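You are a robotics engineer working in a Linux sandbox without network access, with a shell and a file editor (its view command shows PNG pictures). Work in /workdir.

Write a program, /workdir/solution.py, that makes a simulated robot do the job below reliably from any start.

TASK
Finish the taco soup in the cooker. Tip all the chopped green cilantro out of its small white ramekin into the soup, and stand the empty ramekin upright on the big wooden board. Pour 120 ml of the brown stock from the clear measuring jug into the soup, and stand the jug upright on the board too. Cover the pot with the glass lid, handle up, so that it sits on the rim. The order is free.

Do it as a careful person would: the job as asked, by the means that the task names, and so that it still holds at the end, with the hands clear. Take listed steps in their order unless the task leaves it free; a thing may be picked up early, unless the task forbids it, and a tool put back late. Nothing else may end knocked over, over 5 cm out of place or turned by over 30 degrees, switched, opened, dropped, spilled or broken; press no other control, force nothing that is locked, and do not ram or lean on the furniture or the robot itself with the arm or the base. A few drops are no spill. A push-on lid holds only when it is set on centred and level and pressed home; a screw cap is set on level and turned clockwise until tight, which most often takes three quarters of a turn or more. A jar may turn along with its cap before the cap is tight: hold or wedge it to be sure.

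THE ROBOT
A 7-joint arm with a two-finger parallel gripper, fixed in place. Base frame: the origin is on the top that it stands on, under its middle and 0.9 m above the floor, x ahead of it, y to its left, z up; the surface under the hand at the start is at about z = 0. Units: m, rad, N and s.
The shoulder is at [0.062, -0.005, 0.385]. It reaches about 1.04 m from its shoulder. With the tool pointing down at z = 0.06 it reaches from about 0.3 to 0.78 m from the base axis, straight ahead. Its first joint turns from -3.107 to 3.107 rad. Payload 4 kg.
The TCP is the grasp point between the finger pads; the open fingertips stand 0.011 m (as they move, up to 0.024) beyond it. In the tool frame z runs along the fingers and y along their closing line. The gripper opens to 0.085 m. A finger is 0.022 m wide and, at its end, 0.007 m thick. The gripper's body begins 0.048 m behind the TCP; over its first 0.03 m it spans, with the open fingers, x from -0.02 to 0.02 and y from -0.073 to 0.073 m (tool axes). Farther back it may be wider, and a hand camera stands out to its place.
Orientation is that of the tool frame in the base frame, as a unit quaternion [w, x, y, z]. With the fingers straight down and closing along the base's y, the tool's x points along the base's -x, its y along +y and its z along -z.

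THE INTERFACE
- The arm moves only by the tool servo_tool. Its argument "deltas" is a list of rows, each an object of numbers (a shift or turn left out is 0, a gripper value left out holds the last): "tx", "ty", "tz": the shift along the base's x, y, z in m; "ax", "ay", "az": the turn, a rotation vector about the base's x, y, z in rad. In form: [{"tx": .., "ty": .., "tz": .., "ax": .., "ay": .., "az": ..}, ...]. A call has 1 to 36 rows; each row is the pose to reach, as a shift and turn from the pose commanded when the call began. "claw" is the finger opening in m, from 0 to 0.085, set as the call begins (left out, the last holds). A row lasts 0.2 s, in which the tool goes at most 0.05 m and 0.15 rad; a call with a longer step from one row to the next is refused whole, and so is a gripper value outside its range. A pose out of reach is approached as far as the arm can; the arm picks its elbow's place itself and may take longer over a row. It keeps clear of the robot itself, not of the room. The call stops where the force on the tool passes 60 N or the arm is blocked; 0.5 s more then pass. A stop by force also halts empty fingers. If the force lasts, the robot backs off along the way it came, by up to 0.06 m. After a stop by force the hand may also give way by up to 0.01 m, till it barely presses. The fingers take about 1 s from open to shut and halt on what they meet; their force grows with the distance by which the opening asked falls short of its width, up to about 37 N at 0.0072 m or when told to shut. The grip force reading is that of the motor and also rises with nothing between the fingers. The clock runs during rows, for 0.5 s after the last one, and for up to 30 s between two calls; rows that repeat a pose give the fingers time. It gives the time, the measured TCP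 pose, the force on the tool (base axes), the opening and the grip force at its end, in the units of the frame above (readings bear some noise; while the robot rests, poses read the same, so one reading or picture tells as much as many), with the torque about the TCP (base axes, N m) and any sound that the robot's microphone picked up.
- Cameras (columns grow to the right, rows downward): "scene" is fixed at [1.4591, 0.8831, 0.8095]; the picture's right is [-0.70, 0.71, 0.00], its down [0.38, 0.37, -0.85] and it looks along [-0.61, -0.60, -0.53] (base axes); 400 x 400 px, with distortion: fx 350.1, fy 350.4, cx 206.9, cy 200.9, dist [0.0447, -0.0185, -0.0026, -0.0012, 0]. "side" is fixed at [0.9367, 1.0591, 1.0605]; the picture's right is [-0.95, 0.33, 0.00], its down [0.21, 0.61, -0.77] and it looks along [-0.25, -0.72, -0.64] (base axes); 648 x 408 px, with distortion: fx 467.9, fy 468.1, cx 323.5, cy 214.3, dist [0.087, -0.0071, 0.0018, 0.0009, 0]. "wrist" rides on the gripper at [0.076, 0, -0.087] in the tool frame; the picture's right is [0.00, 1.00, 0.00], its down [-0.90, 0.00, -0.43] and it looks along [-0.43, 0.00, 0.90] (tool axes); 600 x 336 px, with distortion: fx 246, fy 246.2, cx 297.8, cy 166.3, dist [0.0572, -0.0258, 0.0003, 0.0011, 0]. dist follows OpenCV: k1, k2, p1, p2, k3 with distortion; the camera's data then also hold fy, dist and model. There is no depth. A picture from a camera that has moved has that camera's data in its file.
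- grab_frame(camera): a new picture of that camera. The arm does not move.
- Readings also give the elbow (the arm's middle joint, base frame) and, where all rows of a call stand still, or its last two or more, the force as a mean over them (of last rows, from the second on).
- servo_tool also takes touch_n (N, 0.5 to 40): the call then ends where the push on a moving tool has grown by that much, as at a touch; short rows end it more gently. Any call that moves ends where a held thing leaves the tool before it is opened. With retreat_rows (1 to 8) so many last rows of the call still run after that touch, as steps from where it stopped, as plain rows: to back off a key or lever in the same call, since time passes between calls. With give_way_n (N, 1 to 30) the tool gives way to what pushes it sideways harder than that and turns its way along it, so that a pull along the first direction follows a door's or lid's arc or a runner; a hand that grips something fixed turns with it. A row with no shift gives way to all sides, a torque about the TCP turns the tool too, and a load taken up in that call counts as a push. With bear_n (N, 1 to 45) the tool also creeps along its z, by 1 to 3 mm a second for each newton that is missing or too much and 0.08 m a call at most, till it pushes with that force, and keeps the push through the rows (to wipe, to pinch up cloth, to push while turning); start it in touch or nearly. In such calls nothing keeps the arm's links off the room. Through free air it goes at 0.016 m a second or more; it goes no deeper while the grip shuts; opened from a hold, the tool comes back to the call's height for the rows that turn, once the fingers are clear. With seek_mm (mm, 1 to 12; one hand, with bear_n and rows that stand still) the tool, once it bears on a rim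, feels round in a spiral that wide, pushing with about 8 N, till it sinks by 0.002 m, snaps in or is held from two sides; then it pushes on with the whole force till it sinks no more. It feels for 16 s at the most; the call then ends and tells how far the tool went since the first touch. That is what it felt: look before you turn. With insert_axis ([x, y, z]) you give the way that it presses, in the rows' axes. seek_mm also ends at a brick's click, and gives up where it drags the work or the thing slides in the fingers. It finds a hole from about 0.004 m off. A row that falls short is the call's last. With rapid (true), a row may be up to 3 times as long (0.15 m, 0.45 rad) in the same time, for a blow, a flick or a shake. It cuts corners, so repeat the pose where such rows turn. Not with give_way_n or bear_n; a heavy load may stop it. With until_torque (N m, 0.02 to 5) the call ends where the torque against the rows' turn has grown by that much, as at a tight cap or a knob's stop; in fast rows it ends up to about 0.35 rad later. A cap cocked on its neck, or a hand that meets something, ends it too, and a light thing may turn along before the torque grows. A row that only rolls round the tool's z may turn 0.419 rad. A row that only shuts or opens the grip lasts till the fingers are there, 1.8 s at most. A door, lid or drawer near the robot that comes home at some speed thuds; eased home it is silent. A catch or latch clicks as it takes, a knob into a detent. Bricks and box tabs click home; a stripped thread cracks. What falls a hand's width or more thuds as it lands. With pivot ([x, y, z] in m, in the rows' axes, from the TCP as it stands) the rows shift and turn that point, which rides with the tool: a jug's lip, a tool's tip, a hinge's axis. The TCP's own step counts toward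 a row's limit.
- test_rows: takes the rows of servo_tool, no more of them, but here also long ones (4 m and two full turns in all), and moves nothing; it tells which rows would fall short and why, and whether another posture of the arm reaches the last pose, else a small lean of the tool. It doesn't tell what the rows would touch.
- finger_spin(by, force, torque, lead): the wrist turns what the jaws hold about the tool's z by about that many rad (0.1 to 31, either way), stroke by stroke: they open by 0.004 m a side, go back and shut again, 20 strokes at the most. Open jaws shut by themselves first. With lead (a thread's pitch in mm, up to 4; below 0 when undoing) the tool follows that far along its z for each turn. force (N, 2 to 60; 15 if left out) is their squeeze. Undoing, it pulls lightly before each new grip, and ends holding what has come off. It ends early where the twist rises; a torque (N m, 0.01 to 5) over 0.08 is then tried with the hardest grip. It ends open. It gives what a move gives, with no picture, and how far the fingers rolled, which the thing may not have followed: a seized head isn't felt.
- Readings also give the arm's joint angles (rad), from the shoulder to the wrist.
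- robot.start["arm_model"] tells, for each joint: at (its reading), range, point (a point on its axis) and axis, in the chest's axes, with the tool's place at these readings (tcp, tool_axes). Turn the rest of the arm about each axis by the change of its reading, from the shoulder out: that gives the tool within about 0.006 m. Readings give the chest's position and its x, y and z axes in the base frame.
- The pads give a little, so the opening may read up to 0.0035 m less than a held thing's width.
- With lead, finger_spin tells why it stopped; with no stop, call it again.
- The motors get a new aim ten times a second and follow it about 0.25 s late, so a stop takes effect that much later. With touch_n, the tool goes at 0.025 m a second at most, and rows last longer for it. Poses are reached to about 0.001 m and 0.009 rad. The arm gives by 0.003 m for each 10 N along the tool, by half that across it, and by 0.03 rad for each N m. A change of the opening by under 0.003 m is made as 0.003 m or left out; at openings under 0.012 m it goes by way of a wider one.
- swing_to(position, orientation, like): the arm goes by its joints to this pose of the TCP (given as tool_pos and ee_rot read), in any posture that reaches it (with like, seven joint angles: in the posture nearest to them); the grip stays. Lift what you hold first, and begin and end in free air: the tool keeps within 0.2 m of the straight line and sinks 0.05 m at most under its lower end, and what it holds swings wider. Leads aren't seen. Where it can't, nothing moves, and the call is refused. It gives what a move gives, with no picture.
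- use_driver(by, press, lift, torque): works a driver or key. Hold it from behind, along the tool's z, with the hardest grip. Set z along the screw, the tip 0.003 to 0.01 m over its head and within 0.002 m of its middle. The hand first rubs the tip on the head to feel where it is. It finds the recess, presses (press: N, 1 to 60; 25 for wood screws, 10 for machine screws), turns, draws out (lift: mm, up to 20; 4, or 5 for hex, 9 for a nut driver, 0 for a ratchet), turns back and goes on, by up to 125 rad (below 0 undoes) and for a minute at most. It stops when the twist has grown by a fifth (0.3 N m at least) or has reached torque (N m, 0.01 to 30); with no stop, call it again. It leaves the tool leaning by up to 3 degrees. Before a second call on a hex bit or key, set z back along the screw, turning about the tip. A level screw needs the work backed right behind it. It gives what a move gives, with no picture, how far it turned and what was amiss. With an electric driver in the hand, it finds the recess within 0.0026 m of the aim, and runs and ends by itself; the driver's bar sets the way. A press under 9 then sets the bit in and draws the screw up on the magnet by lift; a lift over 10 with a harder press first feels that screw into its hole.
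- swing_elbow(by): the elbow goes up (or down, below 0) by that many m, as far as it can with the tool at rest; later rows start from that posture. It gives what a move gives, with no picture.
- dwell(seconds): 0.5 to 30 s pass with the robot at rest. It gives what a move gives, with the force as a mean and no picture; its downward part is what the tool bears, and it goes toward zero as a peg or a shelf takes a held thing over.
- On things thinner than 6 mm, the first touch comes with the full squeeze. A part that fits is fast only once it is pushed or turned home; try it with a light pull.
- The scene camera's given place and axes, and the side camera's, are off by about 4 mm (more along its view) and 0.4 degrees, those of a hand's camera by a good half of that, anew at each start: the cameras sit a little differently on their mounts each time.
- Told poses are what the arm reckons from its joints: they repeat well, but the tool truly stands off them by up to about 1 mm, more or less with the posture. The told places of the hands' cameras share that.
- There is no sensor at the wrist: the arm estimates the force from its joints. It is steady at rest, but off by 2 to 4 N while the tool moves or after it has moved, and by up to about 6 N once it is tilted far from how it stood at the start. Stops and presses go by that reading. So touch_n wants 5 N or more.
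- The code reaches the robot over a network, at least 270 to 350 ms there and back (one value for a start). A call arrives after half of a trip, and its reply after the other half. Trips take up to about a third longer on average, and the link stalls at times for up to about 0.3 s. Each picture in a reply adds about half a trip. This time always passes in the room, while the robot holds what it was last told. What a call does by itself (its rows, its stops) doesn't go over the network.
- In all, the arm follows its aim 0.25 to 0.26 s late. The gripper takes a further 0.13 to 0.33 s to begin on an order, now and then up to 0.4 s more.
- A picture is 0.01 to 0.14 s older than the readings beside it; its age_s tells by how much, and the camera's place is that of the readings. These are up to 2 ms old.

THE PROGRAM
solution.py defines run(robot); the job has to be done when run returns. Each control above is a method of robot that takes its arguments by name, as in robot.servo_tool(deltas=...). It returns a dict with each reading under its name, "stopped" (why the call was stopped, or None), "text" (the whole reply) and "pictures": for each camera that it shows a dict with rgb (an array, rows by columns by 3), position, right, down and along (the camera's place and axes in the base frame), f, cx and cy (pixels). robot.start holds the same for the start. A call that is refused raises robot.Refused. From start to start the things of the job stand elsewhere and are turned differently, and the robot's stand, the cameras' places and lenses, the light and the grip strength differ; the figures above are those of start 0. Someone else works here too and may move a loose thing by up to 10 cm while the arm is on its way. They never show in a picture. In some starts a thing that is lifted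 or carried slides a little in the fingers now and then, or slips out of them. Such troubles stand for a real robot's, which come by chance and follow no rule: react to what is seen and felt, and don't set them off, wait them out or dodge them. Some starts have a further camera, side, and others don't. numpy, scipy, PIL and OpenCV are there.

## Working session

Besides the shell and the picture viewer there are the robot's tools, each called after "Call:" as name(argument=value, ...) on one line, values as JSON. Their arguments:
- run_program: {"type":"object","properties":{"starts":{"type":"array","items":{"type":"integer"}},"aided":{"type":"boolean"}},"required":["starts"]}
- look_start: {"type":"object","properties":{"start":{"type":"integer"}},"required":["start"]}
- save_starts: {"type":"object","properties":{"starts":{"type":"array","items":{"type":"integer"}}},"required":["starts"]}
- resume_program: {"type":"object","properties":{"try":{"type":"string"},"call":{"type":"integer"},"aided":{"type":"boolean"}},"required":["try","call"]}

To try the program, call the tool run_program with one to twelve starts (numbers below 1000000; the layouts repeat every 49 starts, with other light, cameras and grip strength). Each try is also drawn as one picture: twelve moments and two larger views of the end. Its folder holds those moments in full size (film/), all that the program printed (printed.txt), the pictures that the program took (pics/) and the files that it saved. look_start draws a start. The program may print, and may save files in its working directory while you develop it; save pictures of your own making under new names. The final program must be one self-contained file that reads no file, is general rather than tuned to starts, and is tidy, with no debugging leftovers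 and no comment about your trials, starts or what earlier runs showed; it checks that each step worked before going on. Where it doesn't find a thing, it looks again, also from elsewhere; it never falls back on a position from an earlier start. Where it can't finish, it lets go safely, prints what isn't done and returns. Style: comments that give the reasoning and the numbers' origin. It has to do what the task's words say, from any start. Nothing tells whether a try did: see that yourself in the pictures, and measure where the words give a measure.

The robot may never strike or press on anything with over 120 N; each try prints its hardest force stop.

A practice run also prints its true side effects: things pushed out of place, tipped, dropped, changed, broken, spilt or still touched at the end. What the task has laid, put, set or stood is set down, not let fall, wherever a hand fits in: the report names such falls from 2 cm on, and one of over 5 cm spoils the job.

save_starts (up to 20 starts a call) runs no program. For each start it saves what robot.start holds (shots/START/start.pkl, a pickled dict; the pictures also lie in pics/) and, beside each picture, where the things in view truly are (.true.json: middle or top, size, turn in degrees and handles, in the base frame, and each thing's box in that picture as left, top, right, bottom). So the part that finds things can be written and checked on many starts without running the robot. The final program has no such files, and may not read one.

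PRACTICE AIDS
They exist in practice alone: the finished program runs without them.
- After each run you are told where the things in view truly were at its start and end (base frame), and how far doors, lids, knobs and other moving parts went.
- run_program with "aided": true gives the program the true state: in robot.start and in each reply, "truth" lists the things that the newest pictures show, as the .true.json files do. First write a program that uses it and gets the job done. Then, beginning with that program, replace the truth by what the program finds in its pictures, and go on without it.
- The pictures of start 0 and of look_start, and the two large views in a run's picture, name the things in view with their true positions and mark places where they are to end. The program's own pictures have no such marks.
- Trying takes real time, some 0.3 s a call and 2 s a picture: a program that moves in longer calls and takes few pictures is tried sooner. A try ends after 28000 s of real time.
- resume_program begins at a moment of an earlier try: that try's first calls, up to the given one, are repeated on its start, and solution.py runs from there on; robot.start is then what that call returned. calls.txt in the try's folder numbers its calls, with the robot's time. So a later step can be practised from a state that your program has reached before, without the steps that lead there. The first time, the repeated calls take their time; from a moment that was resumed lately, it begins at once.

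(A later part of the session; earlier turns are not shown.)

```bash
cd /workdir && cat src/b_see.py
```

```text
# ------------------------------------------------------------------ pictures

CAMERA_P = np.array([0.076, 0.0, -0.087])
CAMERA_R = np.array([[0, -0.9031, -0.4295], [1, 0, 0], [0, -0.4295, 0.9031]])
# What the wide open fingers hide of the picture, with 5 px to spare: the left half, mirrored.
FINGERS = np.array([[-10, 345], [36, 286], [80, 274], [133, 262], [165, 218], [188, 200],
                    [212, 200], [218, 238], [188, 308], [190, 345], [228, 345], [232, 324]])
FINGERS = np.vstack([FINGERS, FINGERS[::-1] * [-1, 1] + [596, 0]])


def ramp(value, zero, one):
    return np.clip((value - zero) / (one - zero), 0, 1)


class View:
    """A wrist picture with its camera, and maps of the colours that matter (NaN where the
    fingers are). shift is the camera's error of place, white the colour of the counter."""

    def __init__(self, picture, shift=np.zeros(3), white=np.ones(3), hidden=FINGERS):
        u, _, v = np.linalg.svd([picture[k] for k in ("right", "down", "along")])
        self.axes = u @ v
        self.eye = np.array(picture["position"]) + shift @ self.axes
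        self.focal = np.array([picture["f"], picture.get("fy", picture["f"])])
        self.middle = np.array([picture["cx"], picture["cy"]])
        self.dist = picture.get("dist", np.zeros(5))
        rgb = cv2.GaussianBlur((picture["rgb"] / white + 4).astype(np.float32), (0, 0), 0.7)
        r, g, b = cv2.split(rgb)
        grey, red, blue = rgb.mean(2), np.log(r / g), np.log(b / g)
        bright = np.percentile(rgb.min(2), 90)
        around = cv2.morphologyEx(grey, cv2.MORPH_CLOSE, np.ones((25, 25)))
        plain = ramp(np.hypot(red, blue), 0.25, 0.12)
        # As logs of red / green and blue / green, the cooker's teal is -0.18, 0.05, the
        # cilantro -0.55, -1.2, and stock, soup and wood 0.27 to 0.5, -0.3 to -0.8.
        self.maps = {
            "grey": grey / bright, "not red": -r / bright, "warm": (r - b) / bright,
            "teal": ramp(np.hypot(red + 0.19, (blue - 0.06) / 1.5), 0.14, 0.07),
            "green": ramp(red, -0.1, -0.25) * ramp(blue, -0.2, -0.45),
            "brown": ramp(red, 0.1, 0.2) * ramp(blue, -0.1, -0.25),
            "pale": plain * ramp(grey / bright, 0.3, 0.5),
            "dark": plain * ramp(grey / around, 0.7, 0.5)}
        for name in ("teal", "brown", "green", "dark"):
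            self.maps["not " + name] = 1 - self.maps[name]
        # Which way lines and edges of any colour run, as the cosine and sine of twice their
        # angle. Clutter averages out in these, and the picture's grain sets their floor.
        dx, dy = (cv2.Sobel(np.log(rgb), -1, k, 1 - k) for k in (1, 0))
        xx, yy, xy = (cv2.GaussianBlur(m.sum(2), (0, 0), 0.8) for m in (dx * dx, dy * dy, dx * dy))
        total = xx + yy + 1.5 * np.median(xx + yy) + 1e-9
        self.maps.update(cosine=(xx - yy) / total, sine=2 * xy / total)
        if hidden is not None:      # the fingers are 0.1 m from the camera
            hidden = ((hidden - self.middle) * 0.1 - self.focal * shift[:2]) / (0.1 - shift[2])
            for image in self.maps.values():
                cv2.fillPoly(image, [np.int32(hidden + self.middle)], np.nan)

    def pixels(self, P):
        q = (P - self.eye) @ self.axes.T
        x, y = np.moveaxis(np.clip(q[..., :2] / np.maximum(q[..., 2:], 1e-3), -1.5, 1.5), -1, 0)
        k1, k2, p1, p2, k3 = self.dist
        r = x * x + y * y
        gain = 1 + r * (k1 + r * (k2 + r * k3)) + 2 * (p1 * y + p2 * x)
        return vec(x * gain + p2 * r, y * gain + p1 * r) * self.focal + self.middle

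    def sample(self, colour, uv):
        table = uv.reshape(len(uv), -1, 2).astype(np.float32)
        values = cv2.remap(self.maps[colour], table, None, cv2.INTER_LINEAR, borderValue=np.nan)
        return values.reshape(uv.shape[:-1])

    def step(self, colour, curve, reach):
        """How much more of a colour there is to the left of a curve than to its right, at
        reach pixels either side, for each of its points; 0 where it is out of sight."""
        uv = self.pixels(curve)
        left = unit(np.gradient(uv, axis=-2))[..., ::-1] * [reach, -reach]
        return np.nan_to_num(self.sample(colour, uv + left) - self.sample(colour, uv - left))

    def follows(self, curve):
        """How clearly a line or an edge runs along a curve (1) or across it (-1)."""
        uv = self.pixels(curve)
        u, v = np.moveaxis(unit(np.gradient(uv, axis=-2)), -1, 0)
        cosine, sine = self.sample("cosine", uv), self.sample("sine", uv)
        return (v * v - u * u) * cosine - 2 * u * v * sine


def settle(score, guess, span, reach=6.0):
    """The values near a guess with the best score(values, reach), on ever finer grids. Edges
    are felt from some pixels away at first, and from one at the end."""
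    best, offsets = np.array(guess, float), vec(*grid(*[np.linspace(-1, 1, 5)] * len(guess)))
    for level in range(7):
        tries = best + offsets * span * 0.6 ** level
        scores = score(tries, max(reach * 0.6 ** level, 1.0))
        best = tries[np.argmax(scores)]
    return best, scores.max()


def line(a, b, count):
    return np.linspace(a, b, count)


def calibrate(pictures):
    """The camera's shift on its mount and the colour of the counter, from pictures taken with
    open jaws. The brightest of them, pixel by pixel, leaves the dark pads on a light ground."""
    rgb = np.array([p["rgb"] for p in pictures])
    light = rgb[(rgb.min(3) > 110) & (rgb.max(3) < 250)]
    white = np.median(light / light[:, 1:2], 0) if len(light) else np.ones(3)
    pose = dict(zip(("right", "down", "along"), CAMERA_R.T), position=CAMERA_P, rgb=rgb.max(0))
    view = View({**pictures[0], **pose}, hidden=None)
    # The right pad's outline: across its tip, down its end, and back along its far edge.
    edges = [line([0.011, 0.048, 0.0084], [0.011, 0.043, 0.0084], 8),
             line([0.008, 0.0418, 0.0084], [-0.006, 0.0418, 0.0084], 12),
             line([-0.0108, 0.0426, 0.003], [-0.0108, 0.0426, -0.02], 16)]
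    edges += [e[::-1] * [1, -1, 1] for e in edges]

    def score(shifts, reach):
        moved = [e - apply(CAMERA_R, shifts)[:, None] for e in edges]
        return np.mean([np.tanh(view.step("not red", e, reach) / 0.3).mean(1) for e in moved], 0)

    return settle(score, np.zeros(3), 0.005)[0], white


# -------------------------------------------------------------------- things
# Sizes were measured in the wrist camera's pictures. A thing's foot is the point under its
# middle; its yaw is that of its long side, or of the jug's spout.

Thing = namedtuple("Thing", "foot yaw")
CELL = 0.005
BOARD_Z = 0.032
SEAT_Z = 0.193
LID_BAR_Z = 0.07
POT = (0.181, 0.1512, 2.74)     # the rim's half axes and its power as a superellipse
LID = (0.16, 0.1285, 3.0)
BOARD = (0.29, 0.2225, 60.0)


def on_pot(lid):
    return lid.foot[2] > SEAT_Z / 2


def oval(a, b, power, z=0.0, count=96):
    t = (np.arange(count) + 0.5) * 2 * np.pi / count
    r = (abs(np.cos(t)) ** power + abs(np.sin(t)) ** power) ** (-1 / power)
    return vec(a * r * np.cos(t), b * r * np.sin(t), z)


def circle(radius, z, count=64):
    return oval(radius, radius, 2, z, count)


def band(a, b, power, inner, outer):
    """A test for the points between two scaled copies of a superellipse."""
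    def within(x, y):
        size = (abs(x / a) ** power + abs(y / b) ** power) ** (1 / power)
        return (inner <= size) & (size < outer)
    return within


def ring(inner, outer):
    return band(1, 1, 2, inner, outer)


def through(count, *corners):
    """Evenly spaced points along a path of straight pieces."""
    corners = np.array(corners, float)
    way = np.r_[0, np.cumsum(norm(np.diff(corners, axis=0)))]
    return vec(*[np.interp(np.linspace(0, way[-1], count), way, c) for c in corners.T])


def strip(x, y, half_x, half_y):
    """A test for the points of a rectangle."""
    return lambda a, b: (abs(a - x) < half_x) & (abs(b - y) < half_y)


# How each thing looks from above: its reach, the yaws worth trying, and patches of
# (colour, height, shape) that must all be there. The floor is as brown as the board and the
# stock, so what surrounds these weighs most.
PATTERNS = {
    "pot": (0.25, 18, [("teal", 0.2, band(*POT, 0.82, 0.98)),
                       ("not teal", 0.2, band(*POT, 1.05, 1.2)),
                       ("brown", 0.135, band(*POT, 0, 0.5))]),
    "board": (0.42, 45, [("brown", BOARD_Z, band(*BOARD, 0.85, 0.98)),
                         ("brown", BOARD_Z, band(*BOARD, 0, 0.85))]
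              + [("not brown", BOARD_Z, strip(0.315 * s, 0, 0.02, 0.22)) for s in (1, -1)]
              + [("not brown", BOARD_Z, strip(0, 0.2475 * s, 0.29, 0.02)) for s in (1, -1)]),
    "lid": (0.16, 24, [("dark", LID_BAR_Z, strip(0, 0, 0.052, 0.007)),
                       ("not dark", LID_BAR_Z, band(0.075, 0.025, 4, 1, 1.4)),
                       ("pale", 0.02, band(*LID, 0.4, 0.8))]),
    "jug": (0.1, 1, [("brown", 0.035, ring(0, 0.03)), ("brown", 0.035, ring(0.03, 0.045)),
                     ("not brown", 0.035, ring(0.058, 0.07)), ("pale", 0.02, ring(0.06, 0.1))]),
    "ramekin": (0.06, 1, [("green", 0.035, ring(0, 0.028)), ("not green", 0.046, ring(0.04, 0.05)),
                          ("pale", 0.046, ring(0.04, 0.05))])}


def overhead(views, colour, P):
    """The sum of a colour at points over the views, and how many views saw each point."""
    values = np.array([view.sample(colour, view.pixels(P)) for view in views])
    return np.nansum(values, 0), np.isfinite(values).sum(0).astype(np.float32)


def cells(middle, span, cell=CELL):
    steps = cell * np.arange(-round(span / cell), round(span / cell) + 1)
    return middle + vec(steps[:, None], steps, 0.0)


def matches(name, views, middle, span):
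    """The places within span of a point where a thing's pattern matches, the best first."""
    reach, turns, patches = PATTERNS[name]
    P, local = cells(middle, span + reach), cells(0.0, reach)
    maps = [overhead(views, colour, P + z * UP) for colour, z, _ in patches]
    yaws = np.arange(turns) * np.pi / turns
    match = np.tile(norm(P - middle) < span, (turns, 1, 1)).astype(np.float32)
    # A patch that is partly out of sight counts for less; a board's far side may well be.
    enough = 0.3 if name == "board" else 1.0
    for k, yaw in enumerate(yaws):
        x, y, _ = np.moveaxis(local @ spin(yaw), -1, 0)
        for (total, seen), (_, _, shape) in zip(maps, patches):
            kernel = (shape(x, y) / shape(x, y).sum()).astype(np.float32)
            match[k] *= (cv2.filter2D(total, -1, kernel)
                         / np.maximum(cv2.filter2D(seen, -1, kernel), enough))
    while match.max() > 0.1:
        k, i, j = np.unravel_index(match.argmax(), match.shape)
        yield Thing(P[i, j], yaws[k])
        match[:, norm(P - P[i, j]) < 0.12] = 0


# An outline is a list of edges: curves that are darker on their left, seen from above, or,
# where they have radii, the outlines of bodies made of balls.
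Edge = namedtuple("Edge", "points radii", defaults=[None])
HALF_TURN = np.array([-1, -1, 1])
POT_SIDE = oval(*POT, 0.197, 128)[8:56]
EAR = through(24, [0.19, -0.0475, 0.198], [0.205, -0.0465, 0.198], [0.215, -0.0415, 0.198],
              [0.219, -0.03, 0.198], [0.219, 0.03, 0.198], [0.215, 0.0415, 0.198],
              [0.205, 0.0465, 0.198], [0.19, 0.0475, 0.198])
LID_ARM = np.vstack([through(22, [0.002, 0, LID_BAR_Z], [0.037, 0, LID_BAR_Z], [0.0448, 0, 0.0666],
                             [0.048, 0, 0.059], [0.048, 0, 0.036]),
                     circle(0.01, 0.0335, 16) + [0.048, 0, 0]])
OUTLINES = {"pot": [Edge(e * way) for e in (POT_SIDE, EAR) for way in (1, HALF_TURN)],
            "lid": [Edge(np.vstack([LID_ARM, LID_ARM * HALF_TURN]),
                         np.tile([0.008] * 22 + [0.003] * 16, 2))]}
JUG_HANDLE = Edge(through(24, [-0.068, 0, 0.132], [-0.083, 0, 0.132], [-0.094, 0, 0.126],
                          [-0.098, 0, 0.114], [-0.097, 0, 0.04]), np.linspace(0.01, 0.007, 24))
SPOUT = Edge(through(32, [0.0505, -0.032, 0.145], [0.069, -0.008, 0.145], [0.071, 0, 0.145],
                     [0.069, 0.008, 0.145], [0.0505, 0.032, 0.145]))


def bore(height):
    """The jug's inner radius."""
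    return 0.0473 + 0.085 * height


# The two circles (radius, height) that a round thing shows, each with its alternatives: the
# jug's rim and the stock's edge, and the outside and inside of the ramekin's rim.
CIRCLES = {"jug": [[(0.0588, 0.145)], [(bore(z), z) for z in (0.015, 0.025, 0.035, 0.045)]],
           "ramekin": [[(0.0448, 0.0437)], [(0.04, 0.0468)]]}


def runs(edge, view, thing):
    """An edge as it shows in a view, in runs of four points in the thing's frame."""
    if edge.radii is None:
        return edge.points.reshape(-1, 4, 3)
    eye = (view.eye - thing.foot) @ spin(thing.yaw)
    back = unit(eye - edge.points)
    side = unit(np.cross(back, [1.0, 0, 0]))
    rings = circle(1.0, 0.0) @ np.stack([side, np.cross(back, side), back], 1)
    arcs = (edge.points[:, None] + rings * edge.radii[:, None, None]).reshape(-1, 4, 3)
    passes = norm(np.cross(unit(arcs[:, 1:3].mean(1) - eye)[:, None], edge.points - eye))
    return arcs[(passes > edge.radii - 0.0002).all(1)]


def fit(name, view, thing):
    """The pose of the pot or the lid, refined by its outline, and how well that shows (0 to
    1). Averaging along a run evens out the grain, and no run counts for more than 1."""
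    for share in (1.0, 0.3):
        P = np.vstack([runs(edge, view, thing) for edge in OUTLINES[name]])

        def score(tries, reach):
            feet, R = vec(*tries.T[:2], thing.foot[2])[:, None, None], flip(spin(tries[:, 2:]))
            return np.tanh(view.step("not red", feet + P @ R, reach).mean(-1) / 0.3).mean(1)

        (x, y, yaw), shown = settle(score, [*thing.foot[:2], thing.yaw],
                                    share * np.array([0.008, 0.008, 0.08]), 6 * share)
        thing = Thing(np.array([x, y, thing.foot[2]]), yaw)
    return thing, shown


def clarity(view, curve):
    """How well a curve shows, over its part in sight, if that is 40 % or more."""
    values = view.follows(curve)
    return np.nansum(values, -1) / np.maximum(np.isfinite(values).sum(-1), 0.4 * values.shape[-1])


def recognise(name, view, thing):
    """A thing's pose close to where it was thought to be, and how well it shows there."""
    if name in OUTLINES:
        thing, shown = fit(name, view, thing)
        if name == "lid" and not on_pot(thing):     # other dark things have no such rim
            shown = min(shown, clarity(view, thing.foot + oval(*LID, 0.008) @ spin(thing.yaw).T))
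        return thing, shown
    P = cells(thing.foot, 0.036, 0.0015)
    shown = np.mean([np.max([clarity(view, P[:, :, None] + circle(*c)) for c in choices], 0)
                     for choices in CIRCLES[name]], 0)
    foot, yaw = P.reshape(-1, 3)[shown.argmax()], thing.yaw
    if name == "jug":
        def sticks_out(yaw):
            P = np.vstack([runs(edge, view, Thing(foot, yaw)) for edge in (JUG_HANDLE, SPOUT)])
            return np.nan_to_num(view.follows(foot + P @ spin(yaw).T)).mean()
        yaw = max(rad(np.arange(0, 360, 3)), key=sticks_out)
    return Thing(foot, yaw), shown.max()


def search(name, view, thing):
    """Like recognise, but also where the thing may have been moved to, 10 cm and a bit."""
    if name == "lid" and on_pot(thing):      # over the soup, its pattern does not show
        guesses = [Thing(thing.foot + step, thing.yaw) for step in circle(0.018, 0.0, 8)]
    else:
        guesses = list(islice(matches(name, [view], thing.foot, 0.13), 2))
    return max((recognise(name, view, guess) for guess in [thing] + guesses), key=lambda f: f[1])


def cilantro_in(view, ramekin):
    """The green area inside a ramekin seen from above, in square mm; one bit has about 40."""
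    P = cells(ramekin.foot + 0.04 * UP, 0.04, 0.001)
    return np.nansum(view.sample("green", view.pixels(P))[norm((P - ramekin.foot)[..., :2]) < 0.038])


def stock_in(view, jug):
    """The stock in ml, from a low view, and how well its surface shows. The depth is taken
    from the surface to the stock's lower edge, so that the camera's errors drop out."""
    around = circle(1.0, 0.0, 96).reshape(-1, 4, 3)

    def surface(tries, reach):
        x, y, z = tries.T[:, :, None, None]
        P = vec(x, y, jug.foot[2] + z) + bore(z)[..., None] * around
        steps = [view.step(colour, P, reach).mean(-1) for colour in ("grey", "warm")]
        return np.tanh(np.hypot(*steps) / 0.06).mean(1)

    tries = vec(*grid(*jug.foot[:2, None] + [-0.003, 0, 0.003], np.arange(0.008, 0.08, 0.001)))
    (x, y, top), shown = settle(surface, tries[np.argmax(surface(tries, 1.5))], 0.002, 1.5)
    z = np.arange(-0.003, 0.009, 0.0001)
    near = bore(0) * heading(bearing(view.eye - jug.foot) + np.linspace(-0.8, 0.8, 60))
    low = z[view.step("warm", near + vec(x, y, jug.foot[2] + z)[:, None], 1.5).mean(1).argmax()]
    height = view.eye[2] - jug.foot[2]
    # Measured against known amounts, the lower edge shows 1.4 mm too low on the pale counter.
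    depth = (top - low) * (height - 0.002) / (height - low) - (0.0014 if jug.foot[2] == 0 else 0.0001)
    return 1e6 * np.pi * bore(depth / 2) ** 2 * depth, shown
```

```bash
cd /workdir && cat src/c_job.py && cat src/dev.py
```

```text
# -------------------------------------------------------------------- grips

OPEN = 0.085
TIP = 0.024              # how far the shut fingers stand out beyond the TCP
FINGER = 0.011           # half a finger's width
SWING_Z = 0.45           # swings sink by 5 cm and turn the hand: start and end them high
STANDOFF = 0.06          # the last look is taken this far above the grip
FEEL = 0.045             # the last of the way down goes by touch, as a load may have slid
# For each thing: its weight in N as the arm feels it, the opening to come in with, and the
# widths that the jaws read while they hold it.
WEIGHT = {"ramekin": 2.0, "jug": 5.0, "lid": 8.2}
OPENING = {"ramekin": 0.03, "jug": 0.026, "lid": 0.028}
WIDTHS = {"ramekin": (0.003, 0.019), "jug": (0.002, 0.014), "lid": (0.008, 0.022)}


class Vessel:
    """A round, open thing that is too wide for the jaws and is pinched by its wall."""

    def __init__(self, height, wall, foot, taper, depth, past, handle=np.zeros((0, 3))):
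        self.height, self.wall, self.foot = height, wall, foot
        self.taper, self.depth, self.past = taper, depth, past
        self.points = np.vstack([circle(wall, -0.008, 12), circle(foot - 0.006, 0.008 - height, 10),
                                 handle - height * UP])

    def outline(self, yaw):
        """Its outermost points in the frame of the lip, for each yaw that it has there."""
        return self.points @ flip(spin(yaw)) - [self.wall, 0, 0]

    def grips(self, around, lean):
        """Pinches at an angle around the rim from the lip, the tool leaning along the wall with
        its camera on top. The pads lie flat on the tapering wall and go in as deep as the rim
        clears the knuckles; their part below the rim is centred on the wall's curve."""
        out = heading(around)
        rise = UP * np.cos(self.taper) + out * np.sin(self.taper)
        ahead = np.cross(UP, out) * np.where(lean < 0, -1, 1)[:, None]
        c, s = np.cos(lean)[:, None], abs(np.sin(lean))[:, None]
        sunk = np.minimum(0.017 * c - 0.015 * s, self.depth - TIP * c - FINGER * s)
        front, back = TIP * s + FINGER * c, (sunk * s + FINGER) / c
        radius = self.wall - (front + back) ** 2 / (16 * self.wall)
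        p = out * radius - [self.wall, 0, 0] - rise * sunk - ahead * (front - back) / 2
        return p, tool_axes(ahead * s - rise * c, np.cross(ahead, rise))

    def standing(self, foot, yaw):
        lip = foot + self.wall * heading(yaw) + self.height * UP
        return vec(*np.moveaxis(lip, -1, 0), yaw, 0.0)

    def foot_of(self, state):
        return state[:3] - self.wall * heading(state[3]) - self.height * UP

    def tipping(self, over, tilt):
        """The states on the way to a tilt. The lip comes down as the foot comes up, to keep
        the fall short; once upturned it rises again, as the hand then hangs under it."""
        states = []
        for t in np.linspace(0, tilt, 7)[1:]:
            drop = self.height * np.cos(t) + (self.wall - self.foot) * np.sin(t)
            z = CLEAR_Z + max(drop, 0, 0.11 * (t - rad(100)))
            states.append(at_height(over, z) + [0, 0, 0, 0, t])
        return states


# The jug's lip goes past the middle of the soup, so that a dribble down its wall lands in the
# pot too. The upturned ramekin's mouth is ahead of its lip.
VESSELS = {"jug": Vessel(height=0.145, wall=0.0585, foot=0.047, taper=rad(4.5), depth=0.042,
                         past=0.03, handle=JUG_HANDLE.points[[4, 10, 16, 23]] * [1.05, 1, 1]),
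           "ramekin": Vessel(height=0.046, wall=0.042, foot=0.04, taper=rad(2.5), depth=0.028,
                             past=-0.015)}
LID_RIM = oval(0.152, 0.12, 3.0, 0.008, 20)
LID_CARRY_Z = CLEAR_Z + 0.02      # an end of the lid dips when it turns in the fingers


def lid_grips(toward, lean):
    """Grips across the middle of the bar, the tool leaning any way with its camera on top,
    as deep as leaves 3 mm between the lower finger and the glass, 36 mm under the bar."""
    along = heading(toward) * np.sin(lean)[:, None] - UP * np.cos(lean)[:, None]
    R = tool_axes(along, unit(np.cross(along, [1.0, 0, 0])))
    R = R * np.where((R[:, :, 0] * heading(toward)).sum(1) < 0, -1, 1)[:, None, None] ** [1, 1, 0]
    sunk = (0.033 - abs(R[:, 2, :2]) @ [FINGER, 0.021]) / np.cos(lean) - TIP
    return LID_BAR_Z * UP + along * sunk[:, None], R


def camera_grips(elevation, distance):
    """Tool poses, in a frame at the point looked at, that aim the camera at it along +x.
    Past 90 degrees of elevation the camera looks back, from under the hand."""
    c, s = np.cos(elevation), np.sin(elevation)
    along = vec(c, 0.0, -s)
    R = np.stack([vec(0 * c, -1.0, 0.0), vec(-s, 0.0, -c), along], -1) @ CAMERA_R.T
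    return -along * np.asarray(distance)[..., None] - apply(R, CAMERA_P), R


# ------------------------------------------------------------------ planning

class Planner:
    """Plans whole errands before anything is lifted, so that a load never waits for a plan."""

    def __init__(self, hand):
        self.hand, self.things = hand, {}

    def blocks(self, *but):
        """What stands about, as blocks, except for the named things."""
        found = []
        for name, (p, yaw) in self.things.items():
            if name in but:
                continue
            if name == "pot":      # body, side handles, control panel with its dial
                found += [Block(p, yaw, (0.195, 0.165), 0.11, (-1, 0.2)),
                          Block(p, yaw, (0.228, 0.06), 0.02, (0.12, 0.2)),
                          Block(p, yaw, (0.09, 0.195), 0.02, (-1, 0.14))]
            elif name == "jug":    # body and handle
                found += [post(p, 0.068, p[2] + 0.145),
                          post(p - 0.085 * heading(yaw), 0.02, p[2] + 0.145)]
            elif name == "ramekin":
                found.append(post(p, 0.045, p[2] + 0.046))
            elif name == "lid":    # glass and handle
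                found += [Block(p, yaw, LID[:2], 0.09, (-1, p[2] + 0.03)),
                          Block(p, yaw, (0.058, 0.012), 0.01, (-1, p[2] + 0.081))]
        return found

    def start_plans(self, goal, grip, cost, outline=np.zeros((0, 3)), **columns):
        """Plans that begin with a swing to high above their goal, in each posture there. With
        the wrist bent backward, the ways to other postures are long; that costs extra."""
        grip_p, grip_R = grip
        tcp_z = tool_pose(goal, *grip)[0][:, 2]
        high = within_reach(raised(goal, np.maximum(SWING_Z - tcp_z, 0)), *grip)
        load = vec(*np.moveaxis((outline - grip_p[:, None]) @ grip_R, -1, 0), 0.008)
        index, Q = self.hand.arm.postures(*tool_pose(high, *grip))
        plans = Plans(self.hand.arm, grip_p=grip_p, grip_R=grip_R, load=load, state=high,
                      high=high, cost=cost, ease=np.ones(len(goal)), weight=np.zeros(len(goal)),
                      **columns).take(index)
        plans = plans.note(Q=Q, first=Q, origin=np.arange(len(Q)),
                           cost=plans.cost + 0.03 * norm(Q - self.hand.q) + 0.3 * (Q[:, 5] < 0))
        return plans.go_to("high", self.blocks(), loaded=False)

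    def vessel_picks(self, name, lips, arounds, leans):
        """Grips for a lip at each of some angles from the spout; all angles in degrees."""
        vessel, thing = VESSELS[name], self.things[name]
        lip, around, lean = grid(rad(lips), rad(arounds), rad(np.r_[leans, -np.array(leans)]))
        low = vessel.standing(thing.foot, thing.yaw + lip)
        return self.picks(low, raised(low, STANDOFF), vessel.grips(around, lean), 0.5 * lean ** 2,
                          vessel.outline(-lip))

    def lid_picks(self, leans):
        lid = self.things["lid"]
        toward, lean = grid(rad(np.arange(7.5, 360, 15)), rad(leans))
        grip = lid_grips(toward, lean)
        low = np.tile(np.r_[lid.foot, lid.yaw, 0], (len(lean), 1))
        back = apply(spin(lid.yaw), grip[1][:, :, 2]) * STANDOFF / np.cos(lean)[:, None]
        return self.picks(low, low - vec(*back.T, 0, 0), grip, lean ** 2, LID_RIM)

    def picks(self, low, near, grip, cost, outline):
        """Plans for grips at the states low, by way of the standoffs near."""
        top = within_reach(raised(near, 0.12), *grip)
        return self.start_plans(top, grip, cost, outline, low=low, near=near, top=top,
                                kind=np.arange(len(low)))

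    def plan_reach(self, plans, name):
        for column in ("top", "near", "low"):
            plans = plans.go_to(column, self.blocks(name), loaded=False)
        return plans

    def plan_lift(self, plans, name, carry_z):
        """Straight up to the carrying height. A thing that reaches in under the robot's plate
        is first slid out from there."""
        blocks = self.blocks(name)
        plans, option = plans.branch(6)
        way = unit(plans.state[:, :2] - SHOULDER[:2]) * 0.03 * option[:, None]
        out = plans.state + vec(*way.T, 0.004, 0.0, 0.0)
        up = within_reach(at_height(out, carry_z), plans.grip_p, plans.grip_R)
        passing = raised(out, np.minimum(PLATE.z_range[0], carry_z - out[:, 2]))
        plans = plans.note(out=out, passing=passing, up=up, cost=plans.cost + 4 * norm(way),
                           weight=np.full(len(out), WEIGHT[name]))
        plans = plans.fitting("passing", []).best(len(plans), each="origin")
        for column in ("out", "passing", "up"):
            plans = plans.go_to(column, blocks, loaded=False)
        return plans

    def plan_tip(self, plans, name, tilt):
        """Carry the lip over the soup, heading any way, and tip. The hand stays over whatever
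        stands around the cooker, of which a pepper mill is the tallest at 0.15 m."""
        vessel, pot = VESSELS[name], self.things["pot"].foot
        blocks = self.blocks(name) + [post(pot, 0.42, 0.15)]
        plans, option = plans.best(900).branch(15)
        twist = rad(30) * (option - 7)
        yaw = plans.state[:, 3] + twist
        over = vec(*(pot + vessel.past * heading(yaw)).T[:2], CLEAR_Z + vessel.height, yaw, 0.0)
        plans = plans.note(over=over, cost=plans.cost + 0.08 * abs(twist)).go(over, blocks)
        plans = plans.note(upright=plans.Q)
        for k in range(6):
            plans = plans.go(vessel.tipping(plans.over, tilt)[k], blocks)
        return plans.note(Q=plans.upright, state=plans.over)

    def plan_stand(self, plans, name, spots, costs):
        """Carry it to one of the spots on the board, turned any way, and lower it."""
        vessel, blocks = VESSELS[name], self.blocks(name)
        plans = plans.best(36, each="kind" if len(set(plans.kind)) > 18 else None)
        plans, option = plans.branch(len(spots) * 13)
        spot, twist = option // 13, rad(30) * (option % 13 - 6)
        down = vessel.standing(spots[spot], plans.state[:, 3] + twist)
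        above = within_reach(at_height(down, CLEAR_Z + vessel.height), plans.grip_p, plans.grip_R)
        plans = plans.note(down=down, above=above, cost=plans.cost + costs[spot] + 0.08 * abs(twist))
        plans = plans.fitting("down", blocks).best(1200).go_to("above", blocks)
        return plans.go(raised(plans.down, FEEL), blocks).go_to("down", blocks)

    def plan_cover(self, plans, carry_z):
        """Carry the lid over the pot, either end first, and lower it to the seat."""
        pot, blocks = self.things["pot"], self.blocks("lid")
        plans, option = plans.best(400).branch(3)
        twist = wrap(pot.yaw - plans.state[:, 3], np.pi) + np.pi * (option - 1)
        down = vec(pot.foot[0], pot.foot[1], SEAT_Z, plans.state[:, 3] + twist, 0.0)
        plans = plans.note(down=down, above=at_height(down, carry_z), cost=plans.cost + 0.15 * abs(twist))
        return plans.go_to("above", blocks, loaded=carry_z > CLEAR_Z).go_to("down", blocks, loaded=False)

    @staticmethod
    def plan_draw(plans, ways, costs, blocks):
        """Draw a thing over the counter by one of the ways, without lifting it."""
        plans, option = plans.branch(len(ways))
        plans = plans.note(down=plans.state + vec(*ways[option].T, 0, 0), cost=plans.cost + costs[option])
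        return plans.go_to("down", blocks)

import pickle,time,json
np.set_printoptions(precision=3,suppress=True,linewidth=170)
NAMES={'pot':'cooker pot','jug':'measuring jug','ramekin':'cilantro ramekin','lid':'glass lid','board':'wooden board'}
def from_truth(name,t):
    a=rad(t['yaw']); c=np.array([*t['centre'][:2],t['foot_top_z'][0]])
    if name=='jug': return Thing(c-0.0155*heading(a),a+np.pi)
    if name in('pot','board'): c[2]=0
    if name=='lid' and c[2]>0.15: c[2]=SEAT_Z
    return Thing(c,a)
def log(*a):
    with open('log.txt','a') as f: print(*a,file=f)
class Spy:
    def __init__(s,robot,cook): s.r=robot; s.c=cook; s.start=robot.start; s.Refused=robot.Refused; s.T={t['name']:t for t in robot.start.get('truth',[])}; s.meta=[]; s.tag='survey'; s.rel0=None; s.fake=hasattr(type(robot),'fake')
    def see(s,g):
        for t in g.get('truth',[]) or []: s.T[t['name']]=t
    def grab_frame(s,camera):
        g=s.r.grab_frame(camera=camera); s.see(g); h=s.c.hand
        if not s.fake:
            s.meta.append(dict(tag=s.tag,truth={n:s.T.get(k) for n,k in NAMES.items()},things={n:tuple(t) for n,t in s.c.things.items()},p=h.seen_p,R=h.seen_R,width=h.width,time=h.reply['time'],cam=g['pictures']['wrist']['position'],state=s.c.state,grip=s.c.grip))
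            pickle.dump(s.meta,open('meta.pkl','wb'))
        return g
    def swing_to(s,**k):
        try: return s.r.swing_to(**k)
        except s.Refused as e: log('   refused',str(e)[:60],np.round(s.c.hand.q,2),np.round(k['like'],2)); raise
    def dwell(s,**k): return s.note(s.r.dwell(**k))
    def servo_tool(s,**k): return s.note(s.r.servo_tool(**k))
    def note(s,g):
        if s.fake: return g
        s.see(g); n=s.c.held
        if g['stopped'] or g.get('sound'): log('   stop',(g['stopped'] or '')[:70],g.get('sound'),g['time'],g['tool_pos'])
        if n and s.T:
            t=s.T[NAMES[n]]; w,x,y,z=g['ee_rot']; R=Rotation.from_quat([x,y,z,w]).as_matrix()@s.c.grip[1].T
            rel=(np.array(t['centre'])-g['tool_pos'])@R*1000
            if s.rel0 is None: s.rel0=rel
            log('   t%5.1f w%.4f'%(g['time'],g['width']),np.round(rel-s.rel0),'tilt',t['tilt'],'hand %.1f'%np.degrees(np.arccos(min(R[2,2],1))),'z',t['foot_top_z'],'F',g['wrist_force'])
        elif n: log('   t%5.1f w%.4f'%(g['time'],g['width']),'p',g['tool_pos'],'F',g['wrist_force'])
        else: s.rel0=None
        return g
Plain=Cook
class Cook(Plain):
    def __init__(s,robot): s.spy=Spy(robot,s); super().__init__(s.spy)
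    def err(s,n,t):
        if not s.spy.T or s.spy.fake: return ''
        T=from_truth(n,s.spy.T[NAMES[n]]); return 'err %s %.0f'%(np.round((t.foot-T.foot)*1000,1),np.degrees(wrap(t.yaw-T.yaw,np.pi*(2 if n=='jug' else 1))))
    def survey(s): s.spy.tag='survey'; super().survey(); log('survey',s.mount)
    def likely(s,n): r=super().likely(n); s.spy.fake or log('likely',n,[t.foot for t in r],s.err(n,r[0]) if r else ''); return r
    def study(s,n):
        s.spy.tag=n; v=super().study(n); s.spy.fake or log('study',n,s.things[n].foot,'%.0f'%np.degrees(s.things[n].yaw),s.err(n,s.things[n]),'t',s.hand.reply['time']); return v
    def pinpoint_pot(s): super().pinpoint_pot(); s.spy.fake or log('pinpoint',s.err('pot',s.things['pot']))
    def last_look(s,n):
        s.spy.tag='last '+n; d=super().last_look(n); log('grip',n,'lean %.0f'%np.degrees(np.arccos(-s.grip[1][2,2])),'around %.0f'%np.degrees(bearing(s.grip[0]+[VESSELS[n].wall if n!='lid' else 0,0,0])),'lip %.0f'%np.degrees(wrap(s.state[3]-s.things[n].yaw)),*([] if s.spy.fake else ['shift',d[:2]*1000,s.err(n,Thing(s.things[n].foot+d[:3],s.things[n].yaw))])); return d
    def measure(s): s.spy.tag='level'; r=super().measure(); s.spy.fake or log('MEASURE %.0f'%r); return r
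    def free_spots(s,n): s.spy.tag='board'; r=super().free_spots(n); s.spy.fake or log('board',s.err('board',s.things['board']),len(r[0])); return r
    def draw_nearer(s,n,*a): s.spy.tag='way'; log('DRAW',n); return super().draw_nearer(n,*a)
    def pour(s,states):
        s.spy.tag='over jug'; s.hand.look(); log('POUR %.1f'%np.degrees(states[-1][4])); super().pour(states); s.spy.tag='tipped jug'; s.hand.look()
    def shake_out(s,states):
        s.spy.tag='over ramekin'; s.hand.look(); super().shake_out(states); s.spy.tag='tipped ramekin'; s.hand.look()
    def set_down(s,plan,*way):
        log('down',s.held,plan.down[0,:3],'r %.2f'%norm(plan.down[0,:2]),'ease %.2f'%plan.ease[0])
        if s.held=='lid':
            s.carry(*way); s.spy.tag='over lid'; s.hand.look(); way=way[-1:]
        super().set_down(plan,*way)
    def recover(s): log('TROUBLE',repr(__import__('sys').exc_info()[1]),[x.name for x in __import__('traceback').extract_tb(__import__('sys').exc_info()[2])],s.hand.reply['time']); super().recover()
def spied(f,show):
    def g(*a): r=f(*a); log('  ',f.__name__,show(a,r)); return r
    return g
search=spied(search,lambda a,r:'%s %.2f moved %.0f'%(a[0],r[1],1000*norm(r[0].foot-a[2].foot))+' %s'%r[0].foot)
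stock_in=spied(stock_in,lambda a,r:'%.0f %.2f'%r)
cilantro_in=spied(cilantro_in,lambda a,r:'%.0f'%r)
```

```bash
cd /workdir && cat src/d_cook.py
```

```text
# ---------------------------------------------------------------------- the job

BASE = SHOULDER * [1, 1, 0]
DOSE = 120.0             # ml
ROUNDS = 8               # of looking and acting, for each step
HERB_TILT = rad(160)
# What stays in the jug (ml) when the hand tips it sideways by so many degrees.
STAYS, TILTS = [70, 110, 150, 190, 230], [81.4, 77.6, 74.5, 71.7, 69.2]
# Close views: the height aimed at, the least score that counts as seen, and elevations
# (degrees) with distances, best first.
CLOSE = {"pot": (0.19, 0.35, [(90, 0.36), (78, 0.36), (102, 0.36), (65, 0.36), (115, 0.36)]),
         "lid": (0.04, 0.35, [(85, 0.33), (72, 0.33), (60, 0.33)]),
         "jug": (0.06, 0.6, [(88, 0.3), (76, 0.3), (65, 0.3)]),
         "ramekin": (0.04, 0.8, [(85, 0.28), (72, 0.28), (60, 0.28)])}
WIDE = [(85, 0.55), (72, 0.55), (60, 0.55)]
LOW = [(152, 0.25), (152, 0.3), (145, 0.27), (145, 0.22), (145, 0.34)]
ALL_ROUND = rad(np.arange(0, 360, 15))


def apart(yaws, yaw, degrees):
    """The headings that differ from one by more than an angle."""
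    return yaws[abs(wrap(yaws - yaw)) > rad(degrees)]


class Cook(Planner):
    def __init__(self, robot):
        super().__init__(Hand(robot))
        self.held = self.grip = self.state = None
        self.mount, self.overview = (), []
        self.full, self.tips, self.pours, self.seatings = None, 0, 0, 0

    # .................................................................... moving

    def rise(self):
        """Take the empty hand up to where it may swing; most of the way there will do."""
        hand = self.hand
        try:
            if hand.p[2] < SWING_Z - 0.01:
                hand.move(within_reach(np.r_[hand.p[:2], SWING_Z, 0, 0], np.zeros(3), hand.R)[:3])
        except Trouble:
            if hand.p[2] < SWING_Z - 0.1:
                raise

    def enter(self, plans):
        """Swing to the start of the best plan that the robot accepts. Failing that, go by way
        of the plain posture, hand down and elbow up, and turn that toward the goal."""
        hand = self.hand
        self.rise()
        plans = plans.best(8, each="origin")
        for azimuth in (None, hand.q[0], (hand.q[0] + plans.first[0, 0]) / 2, plans.first[0, 0]):
            if azimuth is not None:
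                q = np.array([azimuth, 0.2, 0.0, 1.2, 0.0, 1.74, hand.q[6]])
                points, _, axes = hand.arm.forward(q[None])
                hand.swing(points[0, 7], axes[0], q, self.blocks())
            for i in range(len(plans)):
                plan = plans.take([i])
                self.grip, self.state = (plan.grip_p[0], plan.grip_R[0]), plan.high[0]
                if hand.swing(*tool_pose(self.state, *self.grip), plan.first[0], self.blocks()):
                    return plan.note(Q=hand.q[None], state=plan.high, ease=np.ones(1),
                                     weight=np.zeros(1))
        raise Trouble("the arm finds no way to the starting posture")

    def carry(self, *goals, **options):
        """Move the gripped thing (or its stand-in, with the hand empty) through the goals."""
        ends = [self.state, *goals]
        path = np.vstack([between(a, b, fine=2) for a, b in zip(ends, ends[1:])])
        self.state = goals[-1]
        arrived = self.hand.follow(*tool_pose(path, *self.grip), **options)
        if self.held and not self.holding():
            raise Trouble(f"the {self.held} has left the fingers")
        return arrived

    def holding(self):
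        low, high = WIDTHS[self.held]
        return low < self.hand.width < high

    def take(self, name, picks, errand, least_ease=0.0):
        """Go for the best of the picks that the errand (a function that takes plans further)
        can be run with, look once more from the standoff, and grip."""
        plans = errand(self.plan_reach(picks, name))
        if plans.ease.max() < least_ease:
            raise NoWay(f"only a cramped way with the {name}")
        plan = self.enter(plans)
        try:
            plan = errand(self.plan_reach(plan, name)).best(1)
        except NoWay:
            raise Trouble("the swing ended in a posture that does not suit the plan") from None
        self.carry(plan.top[0], plan.near[0])
        shift = self.last_look(name)
        self.hand.jaws(OPENING[name])
        if not self.carry(plan.near[0] + shift, plan.low[0] + shift, touch_n=12):
            raise Trouble(f"the fingers met the {name} on the way in")
        self.hand.jaws(0.0)
        self.held, self.hand.trail = name, []
        if not self.holding():
            raise Trouble(f"the jaws shut to {self.hand.width:.3f} m, which is not the {name}")
        return plan

    def lift_off(self, plan):
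        """Lift by a centimetre, from where a poor grip does no harm."""
        if norm((plan.out - plan.low)[0, :2]) > 0:
            self.carry(plan.out[0], speed=0.015)
        self.hand.trail = [(self.hand.p, self.hand.R)]
        self.carry(raised(plan.out[0], 0.008), speed=0.005)

    def let_go(self):
        """Open, and draw the fingers off the wall upward, or off the bar along themselves."""
        hand, name, self.held = self.hand, self.held, None
        hand.jaws(OPENING[name])
        hand.back_off(STANDOFF * (hand.R[:, 2] / hand.R[2, 2] if name == "lid" else UP))

    def set_down(self, plan, *by_way_of):
        down = plan.down[0]
        self.carry(*by_way_of, raised(down, min(FEEL, (by_way_of[-1] - down)[2])))
        if self.carry(raised(down, -0.014), touch_n=8):
            raise Trouble(f"the {self.held} finds nothing to stand on")
        self.let_go()

    def recover(self):
        """After trouble: take what is still held back the way it came, set it down, and get
        the hand clear. If that way is barred, lower it by touch where it is."""
        hand = self.hand
        if not self.held:
            hand.back_off(STANDOFF * UP)
            return
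        try:
            if self.holding() and hand.trail:
                p, R = hand.trail[0]
                way = [pose for pose in hand.trail[::-1] if pose[0][2] > p[2] + FEEL]
                if way:
                    hand.follow(*zip(*way), speed=0.03)
                hand.move(p - 0.012 * UP, R, touch_n=8)
        except Trouble:
            if self.holding():
                hand.move(hand.p * [1, 1, 0], touch_n=8)
        finally:
            self.let_go()

    # ................................................................... looking

    def aim(self, target, views, yaws=ALL_ROUND):
        """A picture of a point, with open jaws, from the first view (elevation in degrees,
        distance) that the arm manages with ease at one of the headings."""
        yaw, rank = grid(yaws, np.arange(len(views)))
        elevation, distance = np.array(views)[rank].T
        goal = vec(*target, yaw, 0.0)
        plans = self.start_plans(goal, camera_grips(rad(elevation), distance), 0.3 * rank, view=goal)
        for column in ("view", "high"):
            plans = plans.go_to(column, self.blocks(), loaded=False)
        plan = self.enter(plans)
        if self.hand.width < OPEN - 0.002:
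            self.hand.jaws(OPEN)
        if not np.allclose(plan.view, plan.high):
            self.carry(plan.view[0])
        return self.hand.look()

    def look_at(self, *where):
        return View(self.aim(*where), *self.mount)

    def survey(self):
        """Picture the counter in an arc around the robot; a later survey takes other places."""
        azimuths = rad(np.arange(-100, 101, 40) if self.overview else np.arange(-80, 81, 40))
        azimuths = azimuths[::-1] if self.hand.p[1] > 0 else azimuths
        pictures = [self.aim(BASE + 0.55 * heading(a), [(75, 0.73), (80, 0.7)], a + rad([0, -10, 10]))
                    for a in azimuths]
        self.mount = calibrate(pictures)
        self.overview = [View(picture, *self.mount) for picture in pictures]

    def likely(self, name):
        """The places in the survey that may be a thing, the likeliest first."""
        def free(thing):
            taken = self.blocks(name, "lid", "jug", "ramekin") + [PLATE]
            return (norm(thing.foot - BASE) < 1.25
                    and min(block.flat_gap(thing.foot) for block in taken) > 0.02)

        found = filter(free, matches(name, self.overview, BASE + [0.4, 0, 0], 1.05))
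        return [self.resting(thing) for thing in islice(found, 4)]

    def resting(self, thing):
        """The thing at the height of the board, if it is over that."""
        return Thing(thing.foot + BOARD_Z * UP * self.over_board(thing, 0.0), thing.yaw)

    def over_board(self, thing, margin=0.04):
        return "board" in self.things and self.board().flat_gap(thing.foot) < -margin

    def board(self):
        return Block(*self.things["board"], BOARD[:2], 0.0, (-1, BOARD_Z))

    def guesses(self, name):
        last = self.things[name]
        yield last
        yield from (thing for thing in self.likely(name) if norm(thing.foot - last.foot) > 0.03)
        self.survey()
        yield from self.likely(name)

    def study(self, name):
        """A close view of a thing, which brings its pose up to date. Each place that it may be
        at is seen from two sides before the next is tried."""
        height, enough, views = CLOSE[name]
        for guess in self.guesses(name):
            yaws = ALL_ROUND
            for _ in range(2):
                try:
                    view = self.look_at(guess.foot + height * UP, views, yaws)
                except NoWay:
                    break
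                found, shown = search(name, view, guess)
                if shown < enough:
                    yaws = apart(yaws, self.state[3], 50)
                    continue
                self.things[name], off = found, norm(found.foot - guess.foot)
                if off < 0.04:
                    return view
                guess = found
        raise Trouble(f"the {name} is nowhere to be seen")

    def last_look(self, name):
        """From the standoff: the shift that the grip needs, as long as the thing hasn't moved."""
        old = self.things[name]
        new, shown = recognise(name, View(self.hand.look(), *self.mount), old)
        turned = name == "lid" and abs(new.yaw - old.yaw) > 0.06
        if shown < 0.7 * CLOSE[name][1] or norm(new.foot - old.foot) > 0.009 or turned:
            raise Trouble(f"the {name} is no longer where it was")
        return np.r_[0.7 * (new.foot - old.foot), 0, 0]

    def pinpoint_pot(self):
        """A second view with the camera rolled half a turn: in the mean its errors cancel."""
        self.study("pot")
        first, (height, enough, views) = self.things["pot"], CLOSE["pot"]
        try:
            view = self.look_at(first.foot + height * UP, views, apart(ALL_ROUND, self.state[3], 125))
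        except NoWay:
            return
        second, shown = recognise("pot", view, first)
        if shown > enough:
            self.things["pot"] = Thing((first.foot + second.foot) / 2, (first.yaw + second.yaw) / 2)

    def measure(self):
        """The stock in the standing jug in ml, from three sides, none behind the handle."""
        jug, amounts = self.things["jug"], []
        yaws = apart(ALL_ROUND, jug.yaw + np.pi, 30)
        while len(amounts) < 3 and len(yaws):
            try:
                view = self.look_at(jug.foot + 0.05 * UP, LOW, yaws)
            except NoWay:
                break
            yaws = apart(yaws, self.state[3], 20)
            amount, shown = stock_in(view, jug)
            if shown > 0.4:
                amounts.append(amount)
        if not amounts:
            raise Trouble("the stock's level does not show")
        return np.median(amounts)

    def free_spots(self, name):
        """Places on bare wood with room for a vessel, and a cost for each: the less room and the
        farther from the middle of the arm's range, the more."""
        board = self.things["board"]
        view = self.look_at(board.foot, WIDE)
        views = self.overview + [view]
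        board = self.things["board"] = next(matches("board", views, board.foot, 0.12), board)
        P = cells(board.foot + BOARD_Z * UP, 0.38)
        total, seen = overhead(views, "brown", P)
        fresh = view.sample("brown", view.pixels(P))
        wood = np.where(np.isfinite(fresh), fresh, total / np.maximum(seen, 1)) > 0.5
        bare = ndimage.binary_closing(wood, np.ones((3, 3)))      # crumbs do not count
        bare |= norm(P - self.things[name].foot) < 0.075
        bare &= self.board().flat_gap(P) < 0
        room = ndimage.distance_transform_edt(bare) * CELL
        for block in self.blocks(name) + [PLATE]:
            room = np.minimum(room, block.flat_gap(P) - 0.015)
        P, room = P[::2, ::2][room[::2, ::2] > 0.055], room[::2, ::2][room[::2, ::2] > 0.055]
        if not len(P):
            raise Trouble("no free place on the board")
        far = abs(norm(P - BASE) - 0.55)
        cost = 15 * np.maximum(0.085 - room, 0) + 0.5 * far + 6 * np.maximum(far - 0.28, 0)
        if name == "ramekin" and not self.over_board(self.things["jug"]):
            # Leave a good place for the jug.
            cost += (cost + 45 * np.maximum(0.145 - norm(P[:, None] - P), 0)).min(1)
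        left, keep = np.argsort(cost), []
        while len(left) and len(keep) < 30:
            keep.append(left[0])
            left = left[norm(P[left] - P[left[0]]) > 0.025]
        return P[keep], cost[keep] - cost.min()

    # .................................................................. errands

    def far_out(self, name):
        """Whether a thing could be drawn nearer, which is better than a cramped plan."""
        foot = self.things[name].foot
        return name != "ramekin" and foot[2] == 0 and norm(foot - BASE) > 0.7

    def draw_nearer(self, name, picks, footprint):
        """Draw a thing that is too far out for a sound grip over bare counter toward the robot."""
        if not self.far_out(name):
            raise Trouble(f"the arm finds no way to carry the {name}")
        foot, yaw = self.things[name]
        reach, swerve = grid([0.6, 0.64, 0.68], rad(np.arange(-15, 16, 5)))
        ways = BASE + reach[:, None] * heading(bearing(foot - BASE) + swerve) - foot
        view = self.look_at(foot + ways.mean(0), WIDE)
        swept = foot + lerp(0 * ways, ways, 8)[:, :, None] + footprint @ spin(yaw).T
        clutter = 1 - np.nan_to_num(view.sample("pale", view.pixels(swept)), nan=0.7)
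        costs = 20 * clutter.mean((1, 2)) + norm(ways)
        best = np.argsort(costs)[:6]
        blocks = self.blocks(name) + [self.board()]
        plan = self.take(name, picks(), lambda p: self.plan_draw(p, ways[best], costs[best], blocks))
        self.carry(raised(plan.down[0], 0.002), speed=0.015)
        self.carry(raised(plan.down[0], -0.002), touch_n=8)
        self.let_go()
        self.things[name] = Thing(foot + (plan.down - plan.low)[0, :3], yaw)

    def tip_and_stand(self, name, picks, spots, tilt, tip):
        """Take a vessel, tip it over the soup (unless the tilt is 0), and stand it on the board."""
        vessel = VESSELS[name]

        def errand(plans):
            plans = self.plan_lift(plans, name, CLEAR_Z + vessel.height)
            return self.plan_stand(self.plan_tip(plans, name, tilt) if tilt else plans, name, *spots)

        plan = self.take(name, picks, errand, 0.3 * self.far_out(name))
        self.lift_off(plan)
        way = [plan.passing[0], plan.up[0]]
        if tilt:
            self.carry(*way, plan.over[0])
            trail, states = list(self.hand.trail), vessel.tipping(plan.over[0], tilt)
            tip(states)
            self.carry(*states[-2::-1], plan.over[0])
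            self.hand.trail, way = trail, []
        self.set_down(plan, *way, plan.above[0])
        yaw = self.things[name].yaw + plan.down[0, 3] - plan.low[0, 3]
        self.things[name] = Thing(vessel.foot_of(plan.down[0]), yaw)

    def shake_out(self, states):
        self.carry(*states, spin_speed=0.1)
        jolt = states[-1] + [0, 0, 0.02, 0, -0.1]
        self.carry(jolt, states[-1], jolt, states[-1], speed=0.048, spin_speed=0.145)
        self.tips += 1

    def pour(self, states):
        """Briskly up to where the stock nears the lip, then slowly, and wait for it to stop."""
        self.carry(*states[:-1], spin_speed=0.1)
        self.carry(states[-1], spin_speed=0.018)
        self.hand.wait(6.0)
        self.pours += 1

    def move_lid(self):
        carry_z = SEAT_Z + 0.025 if on_pot(self.things["lid"]) else LID_CARRY_Z

        def errand(plans):
            return self.plan_cover(self.plan_lift(plans, "lid", carry_z), carry_z)

        far = self.far_out("lid")
        plan = self.take("lid", self.lid_picks([1, 10, 20] + [28, 36] * (not far)), errand, 0.3 * far)
        self.lift_off(plan)
        self.set_down(plan, plan.passing[0], plan.up[0], plan.above[0])
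        self.things["lid"] = Thing(plan.down[0, :3], plan.down[0, 3])
        self.seatings += 1

    # .................................................................... steps
    # Each one looks first, gives True if it sees its work done, and otherwise acts.

    def find_things(self):
        self.survey()
        for name in ("pot", "board", "ramekin", "jug", "lid"):
            found = self.likely(name)
            if not found:
                raise Trouble(f"the {name} is nowhere to be seen")
            self.things[name] = found[0]
        for name in ("pot", "lid", "jug"):
            self.study(name)
        return True

    def add_cilantro(self):
        left = cilantro_in(self.study("ramekin"), self.things["ramekin"])
        empty = left < (20 if self.tips < 3 else 120)
        if empty and self.over_board(self.things["ramekin"]):
            return True
        spots = self.free_spots("ramekin")
        picks = self.vessel_picks("ramekin", np.arange(0, 360, 30), [-150, -120, -90, 90, 120, 150], [40, 52, 60])
        self.tip_and_stand("ramekin", picks, spots, 0 if empty else HERB_TILT, self.shake_out)
        return False

    def add_stock(self):
        self.study("jug")
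        now = self.measure()
        self.full = self.full or now
        dosed = self.full - now > DOSE - 12 or self.pours > 2
        if dosed and self.over_board(self.things["jug"]):
            return True
        self.study("pot")
        spots = self.free_spots("jug")
        tilt = 0 if dosed else rad(np.interp(self.full - DOSE, STAYS, TILTS))
        try:
            picks = self.vessel_picks("jug", [-130, -110, -90, -70, -50, 50, 70, 90, 110, 130], [180], [1, 12, 22, 30])
            self.tip_and_stand("jug", picks, spots, tilt, self.pour)
        except NoWay:
            self.draw_nearer("jug", lambda: self.vessel_picks("jug", [0], [-135, -115, -95, -75, -55, 55, 75, 95, 115, 135], [1, 15, 30, 42, 52]),
                             circle(0.07, 0, 24))
        return False

    def cover_pot(self):
        if not on_pot(self.things["lid"]):
            self.pinpoint_pot()
        view = self.study("lid")
        lid = self.things["lid"]
        if on_pot(lid):
            pot, shown = search("pot", view, self.things["pot"])
            if shown < CLOSE["pot"][1]:
                raise Trouble("the pot's rim does not show around the lid")
            self.things["pot"] = pot
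            if norm((lid.foot - pot.foot)[:2]) < (0.003 if self.seatings < 3 else 0.005):
                return True
        try:
            self.move_lid()
        except NoWay:
            self.draw_nearer("lid", lambda: self.lid_picks([20, 32, 44, 54]), LID_RIM * 1.15)
        return False

    def achieve(self, step):
        """Repeat a step until it sees its work done, recovering from each trouble."""
        for _ in range(ROUNDS):
            try:
                if step():
                    return True
            except (Trouble, self.hand.robot.Refused) as trouble:
                print(f"{step.__name__}: {trouble}")
                self.recover()
        return False


def run(robot):
    cook = Cook(robot)
    undone = {cook.add_cilantro: "the cilantro tipped in and its ramekin stood on the board",
              cook.add_stock: f"{DOSE:.0f} ml of stock poured in and the jug stood on the board",
              cook.cover_pot: "the lid seated on the pot"}
    try:
        if cook.achieve(cook.find_things):
            for step in list(undone):
                if cook.achieve(step):
                    del undone[step]
        cook.rise()
    except (Trouble, robot.Refused) as trouble:
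        print(f"Giving up: {trouble}")
    for what in undone.values():
        print(f"Not done: {what}")
```

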